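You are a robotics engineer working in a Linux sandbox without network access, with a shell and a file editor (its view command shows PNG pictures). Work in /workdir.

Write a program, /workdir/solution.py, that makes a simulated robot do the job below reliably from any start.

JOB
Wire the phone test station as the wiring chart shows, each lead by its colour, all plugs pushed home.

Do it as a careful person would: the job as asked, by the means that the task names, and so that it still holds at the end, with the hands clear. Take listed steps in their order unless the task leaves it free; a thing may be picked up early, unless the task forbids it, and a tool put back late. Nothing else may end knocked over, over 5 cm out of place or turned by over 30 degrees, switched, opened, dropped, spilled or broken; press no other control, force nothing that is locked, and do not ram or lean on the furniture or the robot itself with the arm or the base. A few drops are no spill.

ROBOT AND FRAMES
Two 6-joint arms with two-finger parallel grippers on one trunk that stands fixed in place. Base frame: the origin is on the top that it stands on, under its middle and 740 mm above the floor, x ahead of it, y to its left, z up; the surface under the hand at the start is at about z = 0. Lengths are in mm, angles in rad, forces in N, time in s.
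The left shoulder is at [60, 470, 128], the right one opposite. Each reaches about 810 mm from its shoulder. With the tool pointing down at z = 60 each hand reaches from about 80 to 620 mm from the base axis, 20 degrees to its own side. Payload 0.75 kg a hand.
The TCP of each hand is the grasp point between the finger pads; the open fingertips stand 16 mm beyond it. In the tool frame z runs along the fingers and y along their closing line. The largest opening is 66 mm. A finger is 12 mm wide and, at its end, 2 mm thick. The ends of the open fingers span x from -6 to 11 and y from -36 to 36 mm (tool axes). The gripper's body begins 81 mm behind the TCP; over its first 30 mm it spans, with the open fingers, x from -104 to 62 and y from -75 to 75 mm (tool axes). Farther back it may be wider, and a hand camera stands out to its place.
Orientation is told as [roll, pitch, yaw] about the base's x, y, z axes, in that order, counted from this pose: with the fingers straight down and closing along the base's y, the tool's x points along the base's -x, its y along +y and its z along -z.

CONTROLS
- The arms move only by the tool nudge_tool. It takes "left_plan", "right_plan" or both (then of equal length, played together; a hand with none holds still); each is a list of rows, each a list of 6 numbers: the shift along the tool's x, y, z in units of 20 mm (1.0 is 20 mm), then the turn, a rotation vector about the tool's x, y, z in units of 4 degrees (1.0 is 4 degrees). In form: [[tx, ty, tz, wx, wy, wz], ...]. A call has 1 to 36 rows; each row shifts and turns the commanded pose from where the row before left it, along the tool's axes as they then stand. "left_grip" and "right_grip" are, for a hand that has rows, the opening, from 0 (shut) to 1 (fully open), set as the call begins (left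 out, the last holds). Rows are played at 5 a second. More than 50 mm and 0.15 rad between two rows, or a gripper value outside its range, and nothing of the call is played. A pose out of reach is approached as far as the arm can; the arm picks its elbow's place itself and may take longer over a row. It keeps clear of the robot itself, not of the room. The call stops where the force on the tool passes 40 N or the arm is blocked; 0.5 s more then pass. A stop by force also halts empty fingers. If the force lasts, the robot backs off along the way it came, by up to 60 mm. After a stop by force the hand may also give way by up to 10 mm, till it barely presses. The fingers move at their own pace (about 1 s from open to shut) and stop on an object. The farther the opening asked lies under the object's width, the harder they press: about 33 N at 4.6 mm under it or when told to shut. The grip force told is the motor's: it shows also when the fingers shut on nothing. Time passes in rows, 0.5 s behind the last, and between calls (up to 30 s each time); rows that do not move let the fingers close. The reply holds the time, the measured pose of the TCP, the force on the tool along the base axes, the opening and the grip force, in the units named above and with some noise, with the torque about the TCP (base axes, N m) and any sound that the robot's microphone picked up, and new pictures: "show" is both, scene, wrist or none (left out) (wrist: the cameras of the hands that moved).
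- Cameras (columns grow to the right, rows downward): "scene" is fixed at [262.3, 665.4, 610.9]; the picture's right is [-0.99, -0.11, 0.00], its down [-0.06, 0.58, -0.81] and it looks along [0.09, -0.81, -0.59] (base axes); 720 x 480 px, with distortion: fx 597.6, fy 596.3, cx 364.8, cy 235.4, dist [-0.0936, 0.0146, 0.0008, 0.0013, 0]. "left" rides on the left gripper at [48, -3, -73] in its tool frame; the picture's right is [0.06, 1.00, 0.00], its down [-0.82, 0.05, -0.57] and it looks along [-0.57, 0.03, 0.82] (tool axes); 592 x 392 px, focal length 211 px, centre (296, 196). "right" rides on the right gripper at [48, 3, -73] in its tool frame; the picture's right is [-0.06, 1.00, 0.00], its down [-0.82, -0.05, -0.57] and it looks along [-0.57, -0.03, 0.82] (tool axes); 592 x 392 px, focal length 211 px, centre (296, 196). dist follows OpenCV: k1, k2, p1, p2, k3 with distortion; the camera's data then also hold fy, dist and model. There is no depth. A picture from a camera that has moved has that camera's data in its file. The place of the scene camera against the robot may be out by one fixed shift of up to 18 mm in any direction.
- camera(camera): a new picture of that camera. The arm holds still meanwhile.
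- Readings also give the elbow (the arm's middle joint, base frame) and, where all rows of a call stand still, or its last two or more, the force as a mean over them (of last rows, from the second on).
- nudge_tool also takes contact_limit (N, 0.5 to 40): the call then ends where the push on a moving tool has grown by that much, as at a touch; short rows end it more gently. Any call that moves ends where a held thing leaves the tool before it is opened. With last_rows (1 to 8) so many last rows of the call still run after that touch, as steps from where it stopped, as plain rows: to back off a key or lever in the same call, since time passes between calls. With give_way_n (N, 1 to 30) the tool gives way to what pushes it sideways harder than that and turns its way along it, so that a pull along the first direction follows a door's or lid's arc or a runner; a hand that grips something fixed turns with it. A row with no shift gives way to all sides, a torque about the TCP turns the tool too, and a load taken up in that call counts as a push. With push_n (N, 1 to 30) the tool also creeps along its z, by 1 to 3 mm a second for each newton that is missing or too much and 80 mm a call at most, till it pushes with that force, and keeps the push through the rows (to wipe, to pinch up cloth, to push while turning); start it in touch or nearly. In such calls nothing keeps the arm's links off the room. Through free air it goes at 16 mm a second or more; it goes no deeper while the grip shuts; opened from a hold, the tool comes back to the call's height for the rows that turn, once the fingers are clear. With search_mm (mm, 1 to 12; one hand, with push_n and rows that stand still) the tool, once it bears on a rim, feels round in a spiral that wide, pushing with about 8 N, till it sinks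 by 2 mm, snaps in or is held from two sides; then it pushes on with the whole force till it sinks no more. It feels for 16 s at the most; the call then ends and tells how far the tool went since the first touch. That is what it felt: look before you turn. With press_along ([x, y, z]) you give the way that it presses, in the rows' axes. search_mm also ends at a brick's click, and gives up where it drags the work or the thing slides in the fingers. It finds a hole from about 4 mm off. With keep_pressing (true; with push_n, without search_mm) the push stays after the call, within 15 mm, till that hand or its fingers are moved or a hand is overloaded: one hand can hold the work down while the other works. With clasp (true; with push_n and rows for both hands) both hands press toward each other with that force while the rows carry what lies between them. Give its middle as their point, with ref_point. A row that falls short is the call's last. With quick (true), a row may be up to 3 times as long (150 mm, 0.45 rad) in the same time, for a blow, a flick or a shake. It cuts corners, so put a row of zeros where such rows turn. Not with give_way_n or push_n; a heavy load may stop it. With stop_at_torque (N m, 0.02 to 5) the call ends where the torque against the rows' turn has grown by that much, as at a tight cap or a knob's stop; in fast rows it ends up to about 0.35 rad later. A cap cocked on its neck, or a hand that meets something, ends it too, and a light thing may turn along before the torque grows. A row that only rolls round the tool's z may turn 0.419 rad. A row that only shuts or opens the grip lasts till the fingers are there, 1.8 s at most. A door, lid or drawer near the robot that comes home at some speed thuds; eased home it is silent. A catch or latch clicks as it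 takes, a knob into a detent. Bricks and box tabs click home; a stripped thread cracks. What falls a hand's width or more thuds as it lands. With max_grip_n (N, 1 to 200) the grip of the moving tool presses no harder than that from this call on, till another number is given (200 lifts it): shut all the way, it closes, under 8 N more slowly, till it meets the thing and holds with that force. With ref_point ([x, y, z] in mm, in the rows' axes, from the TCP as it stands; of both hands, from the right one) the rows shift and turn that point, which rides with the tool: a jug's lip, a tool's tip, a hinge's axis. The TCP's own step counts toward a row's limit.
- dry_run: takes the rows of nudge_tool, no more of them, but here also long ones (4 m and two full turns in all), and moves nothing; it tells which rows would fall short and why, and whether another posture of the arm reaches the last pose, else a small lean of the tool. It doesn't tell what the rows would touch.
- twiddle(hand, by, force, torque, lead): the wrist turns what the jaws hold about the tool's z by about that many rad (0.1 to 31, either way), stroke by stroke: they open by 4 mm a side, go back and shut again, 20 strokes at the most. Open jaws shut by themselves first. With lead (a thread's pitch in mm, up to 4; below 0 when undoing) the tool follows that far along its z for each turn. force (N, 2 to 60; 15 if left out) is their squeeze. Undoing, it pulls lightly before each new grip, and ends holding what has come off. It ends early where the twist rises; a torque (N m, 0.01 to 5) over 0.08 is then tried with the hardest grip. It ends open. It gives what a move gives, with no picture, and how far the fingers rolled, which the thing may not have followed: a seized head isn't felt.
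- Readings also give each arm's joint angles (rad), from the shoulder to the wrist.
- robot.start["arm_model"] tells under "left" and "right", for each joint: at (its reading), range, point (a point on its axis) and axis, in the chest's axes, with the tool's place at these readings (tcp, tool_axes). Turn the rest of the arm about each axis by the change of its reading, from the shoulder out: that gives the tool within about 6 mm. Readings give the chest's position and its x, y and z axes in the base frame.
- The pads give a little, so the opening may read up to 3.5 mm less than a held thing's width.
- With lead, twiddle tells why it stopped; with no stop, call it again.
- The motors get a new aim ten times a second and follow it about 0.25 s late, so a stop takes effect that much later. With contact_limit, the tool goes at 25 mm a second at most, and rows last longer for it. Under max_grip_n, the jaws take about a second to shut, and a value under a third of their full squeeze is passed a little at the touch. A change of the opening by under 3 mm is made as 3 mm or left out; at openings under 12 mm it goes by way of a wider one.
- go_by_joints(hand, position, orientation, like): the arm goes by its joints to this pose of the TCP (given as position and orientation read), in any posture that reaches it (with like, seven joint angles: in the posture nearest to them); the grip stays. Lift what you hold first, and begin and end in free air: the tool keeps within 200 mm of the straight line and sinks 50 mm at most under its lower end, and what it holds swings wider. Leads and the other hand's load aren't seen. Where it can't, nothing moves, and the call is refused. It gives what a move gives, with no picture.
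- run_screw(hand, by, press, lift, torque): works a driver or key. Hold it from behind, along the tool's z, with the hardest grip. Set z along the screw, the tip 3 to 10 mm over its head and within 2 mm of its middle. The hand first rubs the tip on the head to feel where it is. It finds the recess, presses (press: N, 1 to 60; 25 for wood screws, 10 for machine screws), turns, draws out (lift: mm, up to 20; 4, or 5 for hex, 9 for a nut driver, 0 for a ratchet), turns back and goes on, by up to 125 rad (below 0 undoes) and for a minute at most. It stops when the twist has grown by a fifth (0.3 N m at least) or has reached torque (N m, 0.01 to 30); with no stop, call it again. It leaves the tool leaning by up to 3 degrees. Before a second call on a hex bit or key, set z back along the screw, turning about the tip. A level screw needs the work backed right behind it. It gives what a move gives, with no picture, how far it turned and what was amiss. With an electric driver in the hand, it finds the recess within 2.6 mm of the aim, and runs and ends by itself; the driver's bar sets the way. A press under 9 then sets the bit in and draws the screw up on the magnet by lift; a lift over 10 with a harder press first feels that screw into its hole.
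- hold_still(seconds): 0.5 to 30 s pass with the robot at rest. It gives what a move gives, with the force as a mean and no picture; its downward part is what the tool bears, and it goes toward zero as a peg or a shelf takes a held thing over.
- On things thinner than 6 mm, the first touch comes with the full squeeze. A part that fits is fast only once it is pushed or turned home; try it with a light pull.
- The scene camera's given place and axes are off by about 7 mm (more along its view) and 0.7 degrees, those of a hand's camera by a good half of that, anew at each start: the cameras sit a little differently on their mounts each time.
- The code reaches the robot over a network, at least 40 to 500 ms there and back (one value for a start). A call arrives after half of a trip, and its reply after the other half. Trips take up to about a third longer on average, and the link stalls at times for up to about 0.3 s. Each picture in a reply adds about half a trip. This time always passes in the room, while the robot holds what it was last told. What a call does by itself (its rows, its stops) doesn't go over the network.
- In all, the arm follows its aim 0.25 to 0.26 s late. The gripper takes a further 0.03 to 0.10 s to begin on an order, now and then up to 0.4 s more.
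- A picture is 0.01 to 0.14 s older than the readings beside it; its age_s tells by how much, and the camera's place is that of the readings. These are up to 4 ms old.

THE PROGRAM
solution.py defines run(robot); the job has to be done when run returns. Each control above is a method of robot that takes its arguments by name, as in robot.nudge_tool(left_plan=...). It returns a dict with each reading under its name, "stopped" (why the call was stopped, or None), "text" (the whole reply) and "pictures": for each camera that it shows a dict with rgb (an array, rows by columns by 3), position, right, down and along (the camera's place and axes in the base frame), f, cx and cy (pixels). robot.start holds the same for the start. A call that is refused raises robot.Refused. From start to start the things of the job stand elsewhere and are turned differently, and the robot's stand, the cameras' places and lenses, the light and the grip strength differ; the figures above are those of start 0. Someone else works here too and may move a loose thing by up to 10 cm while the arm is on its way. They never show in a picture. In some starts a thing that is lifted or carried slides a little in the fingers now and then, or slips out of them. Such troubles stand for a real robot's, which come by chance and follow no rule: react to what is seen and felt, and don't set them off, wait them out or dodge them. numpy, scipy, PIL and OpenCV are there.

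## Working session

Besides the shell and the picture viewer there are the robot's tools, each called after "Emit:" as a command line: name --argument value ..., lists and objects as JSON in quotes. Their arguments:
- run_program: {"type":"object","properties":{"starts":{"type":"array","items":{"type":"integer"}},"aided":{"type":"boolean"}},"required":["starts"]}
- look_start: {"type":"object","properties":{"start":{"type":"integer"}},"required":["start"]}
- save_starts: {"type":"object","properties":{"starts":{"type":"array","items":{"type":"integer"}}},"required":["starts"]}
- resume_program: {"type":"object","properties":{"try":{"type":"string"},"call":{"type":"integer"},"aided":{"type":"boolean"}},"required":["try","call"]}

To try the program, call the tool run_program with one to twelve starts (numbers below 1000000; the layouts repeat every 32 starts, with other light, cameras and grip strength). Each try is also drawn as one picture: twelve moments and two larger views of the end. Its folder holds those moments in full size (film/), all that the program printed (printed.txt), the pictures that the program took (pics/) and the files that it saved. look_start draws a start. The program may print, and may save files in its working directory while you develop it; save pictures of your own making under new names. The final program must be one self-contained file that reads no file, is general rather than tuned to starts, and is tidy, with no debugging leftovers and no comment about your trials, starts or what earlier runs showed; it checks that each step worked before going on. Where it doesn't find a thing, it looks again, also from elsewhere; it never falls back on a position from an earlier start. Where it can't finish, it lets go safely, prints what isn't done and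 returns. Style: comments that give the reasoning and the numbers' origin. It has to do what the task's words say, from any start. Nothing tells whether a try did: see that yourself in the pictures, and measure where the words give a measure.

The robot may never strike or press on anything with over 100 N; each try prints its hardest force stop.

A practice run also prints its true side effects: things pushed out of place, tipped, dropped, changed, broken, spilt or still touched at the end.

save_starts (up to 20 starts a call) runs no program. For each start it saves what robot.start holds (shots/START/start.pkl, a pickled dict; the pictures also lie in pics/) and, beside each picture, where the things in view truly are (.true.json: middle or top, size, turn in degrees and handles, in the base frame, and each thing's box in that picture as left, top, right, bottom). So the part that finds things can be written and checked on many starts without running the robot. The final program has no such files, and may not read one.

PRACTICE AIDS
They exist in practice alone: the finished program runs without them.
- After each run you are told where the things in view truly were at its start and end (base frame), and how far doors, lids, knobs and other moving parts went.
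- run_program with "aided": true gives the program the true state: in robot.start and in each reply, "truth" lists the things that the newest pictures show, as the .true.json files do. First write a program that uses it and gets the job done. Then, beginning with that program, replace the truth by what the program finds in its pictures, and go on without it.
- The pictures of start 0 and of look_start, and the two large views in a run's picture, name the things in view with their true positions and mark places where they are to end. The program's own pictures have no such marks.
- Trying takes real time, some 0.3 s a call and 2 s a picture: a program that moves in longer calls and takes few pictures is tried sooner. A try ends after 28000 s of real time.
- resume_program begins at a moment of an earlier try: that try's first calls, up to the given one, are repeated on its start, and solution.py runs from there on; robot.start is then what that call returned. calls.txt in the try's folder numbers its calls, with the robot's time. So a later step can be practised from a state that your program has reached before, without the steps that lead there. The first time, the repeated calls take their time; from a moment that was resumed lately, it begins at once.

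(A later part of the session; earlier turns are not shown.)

View /workdir/runs/053_start600024/film.png

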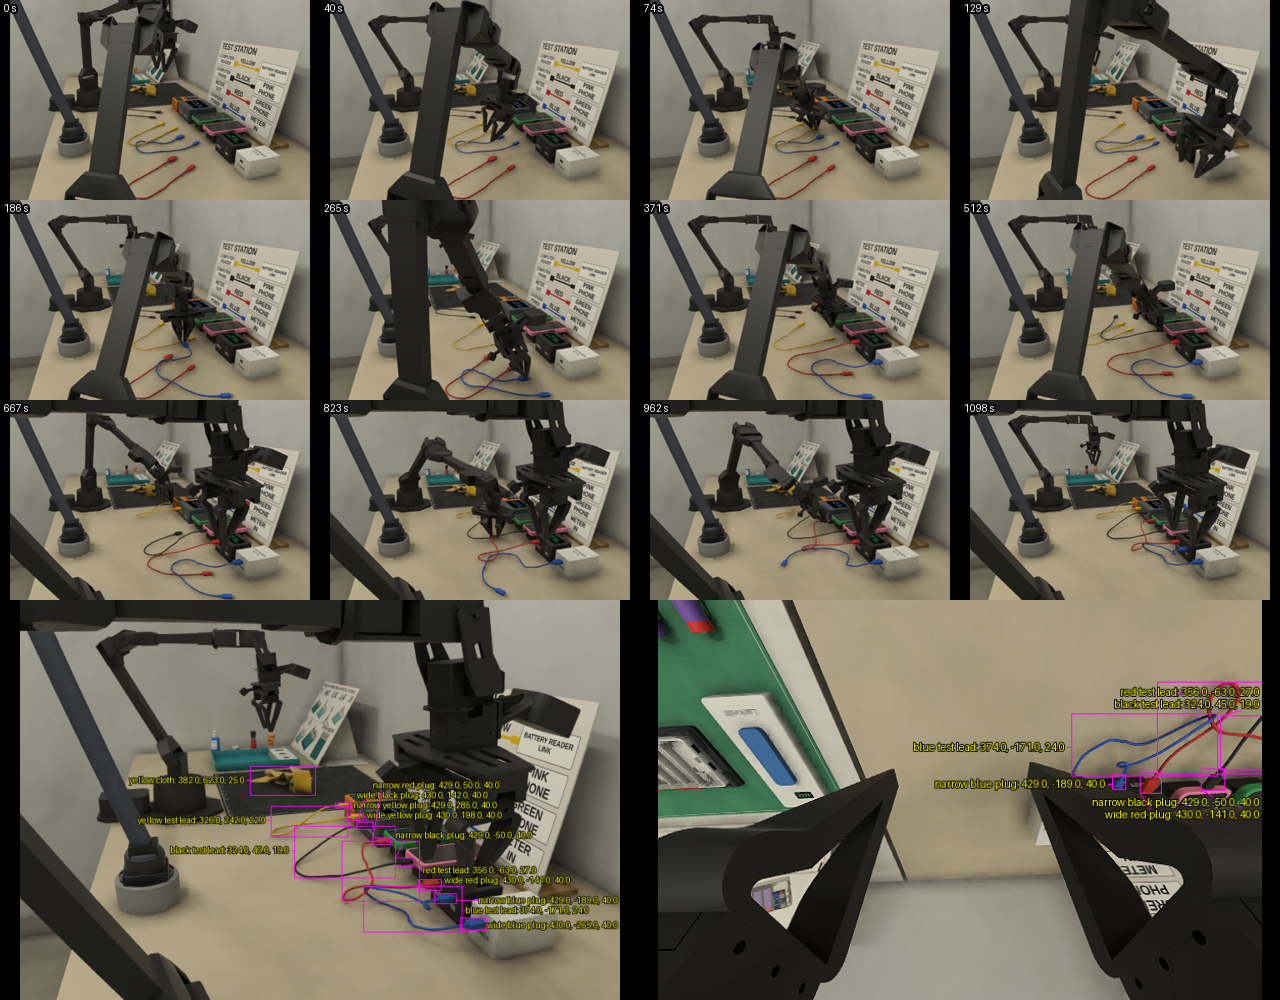

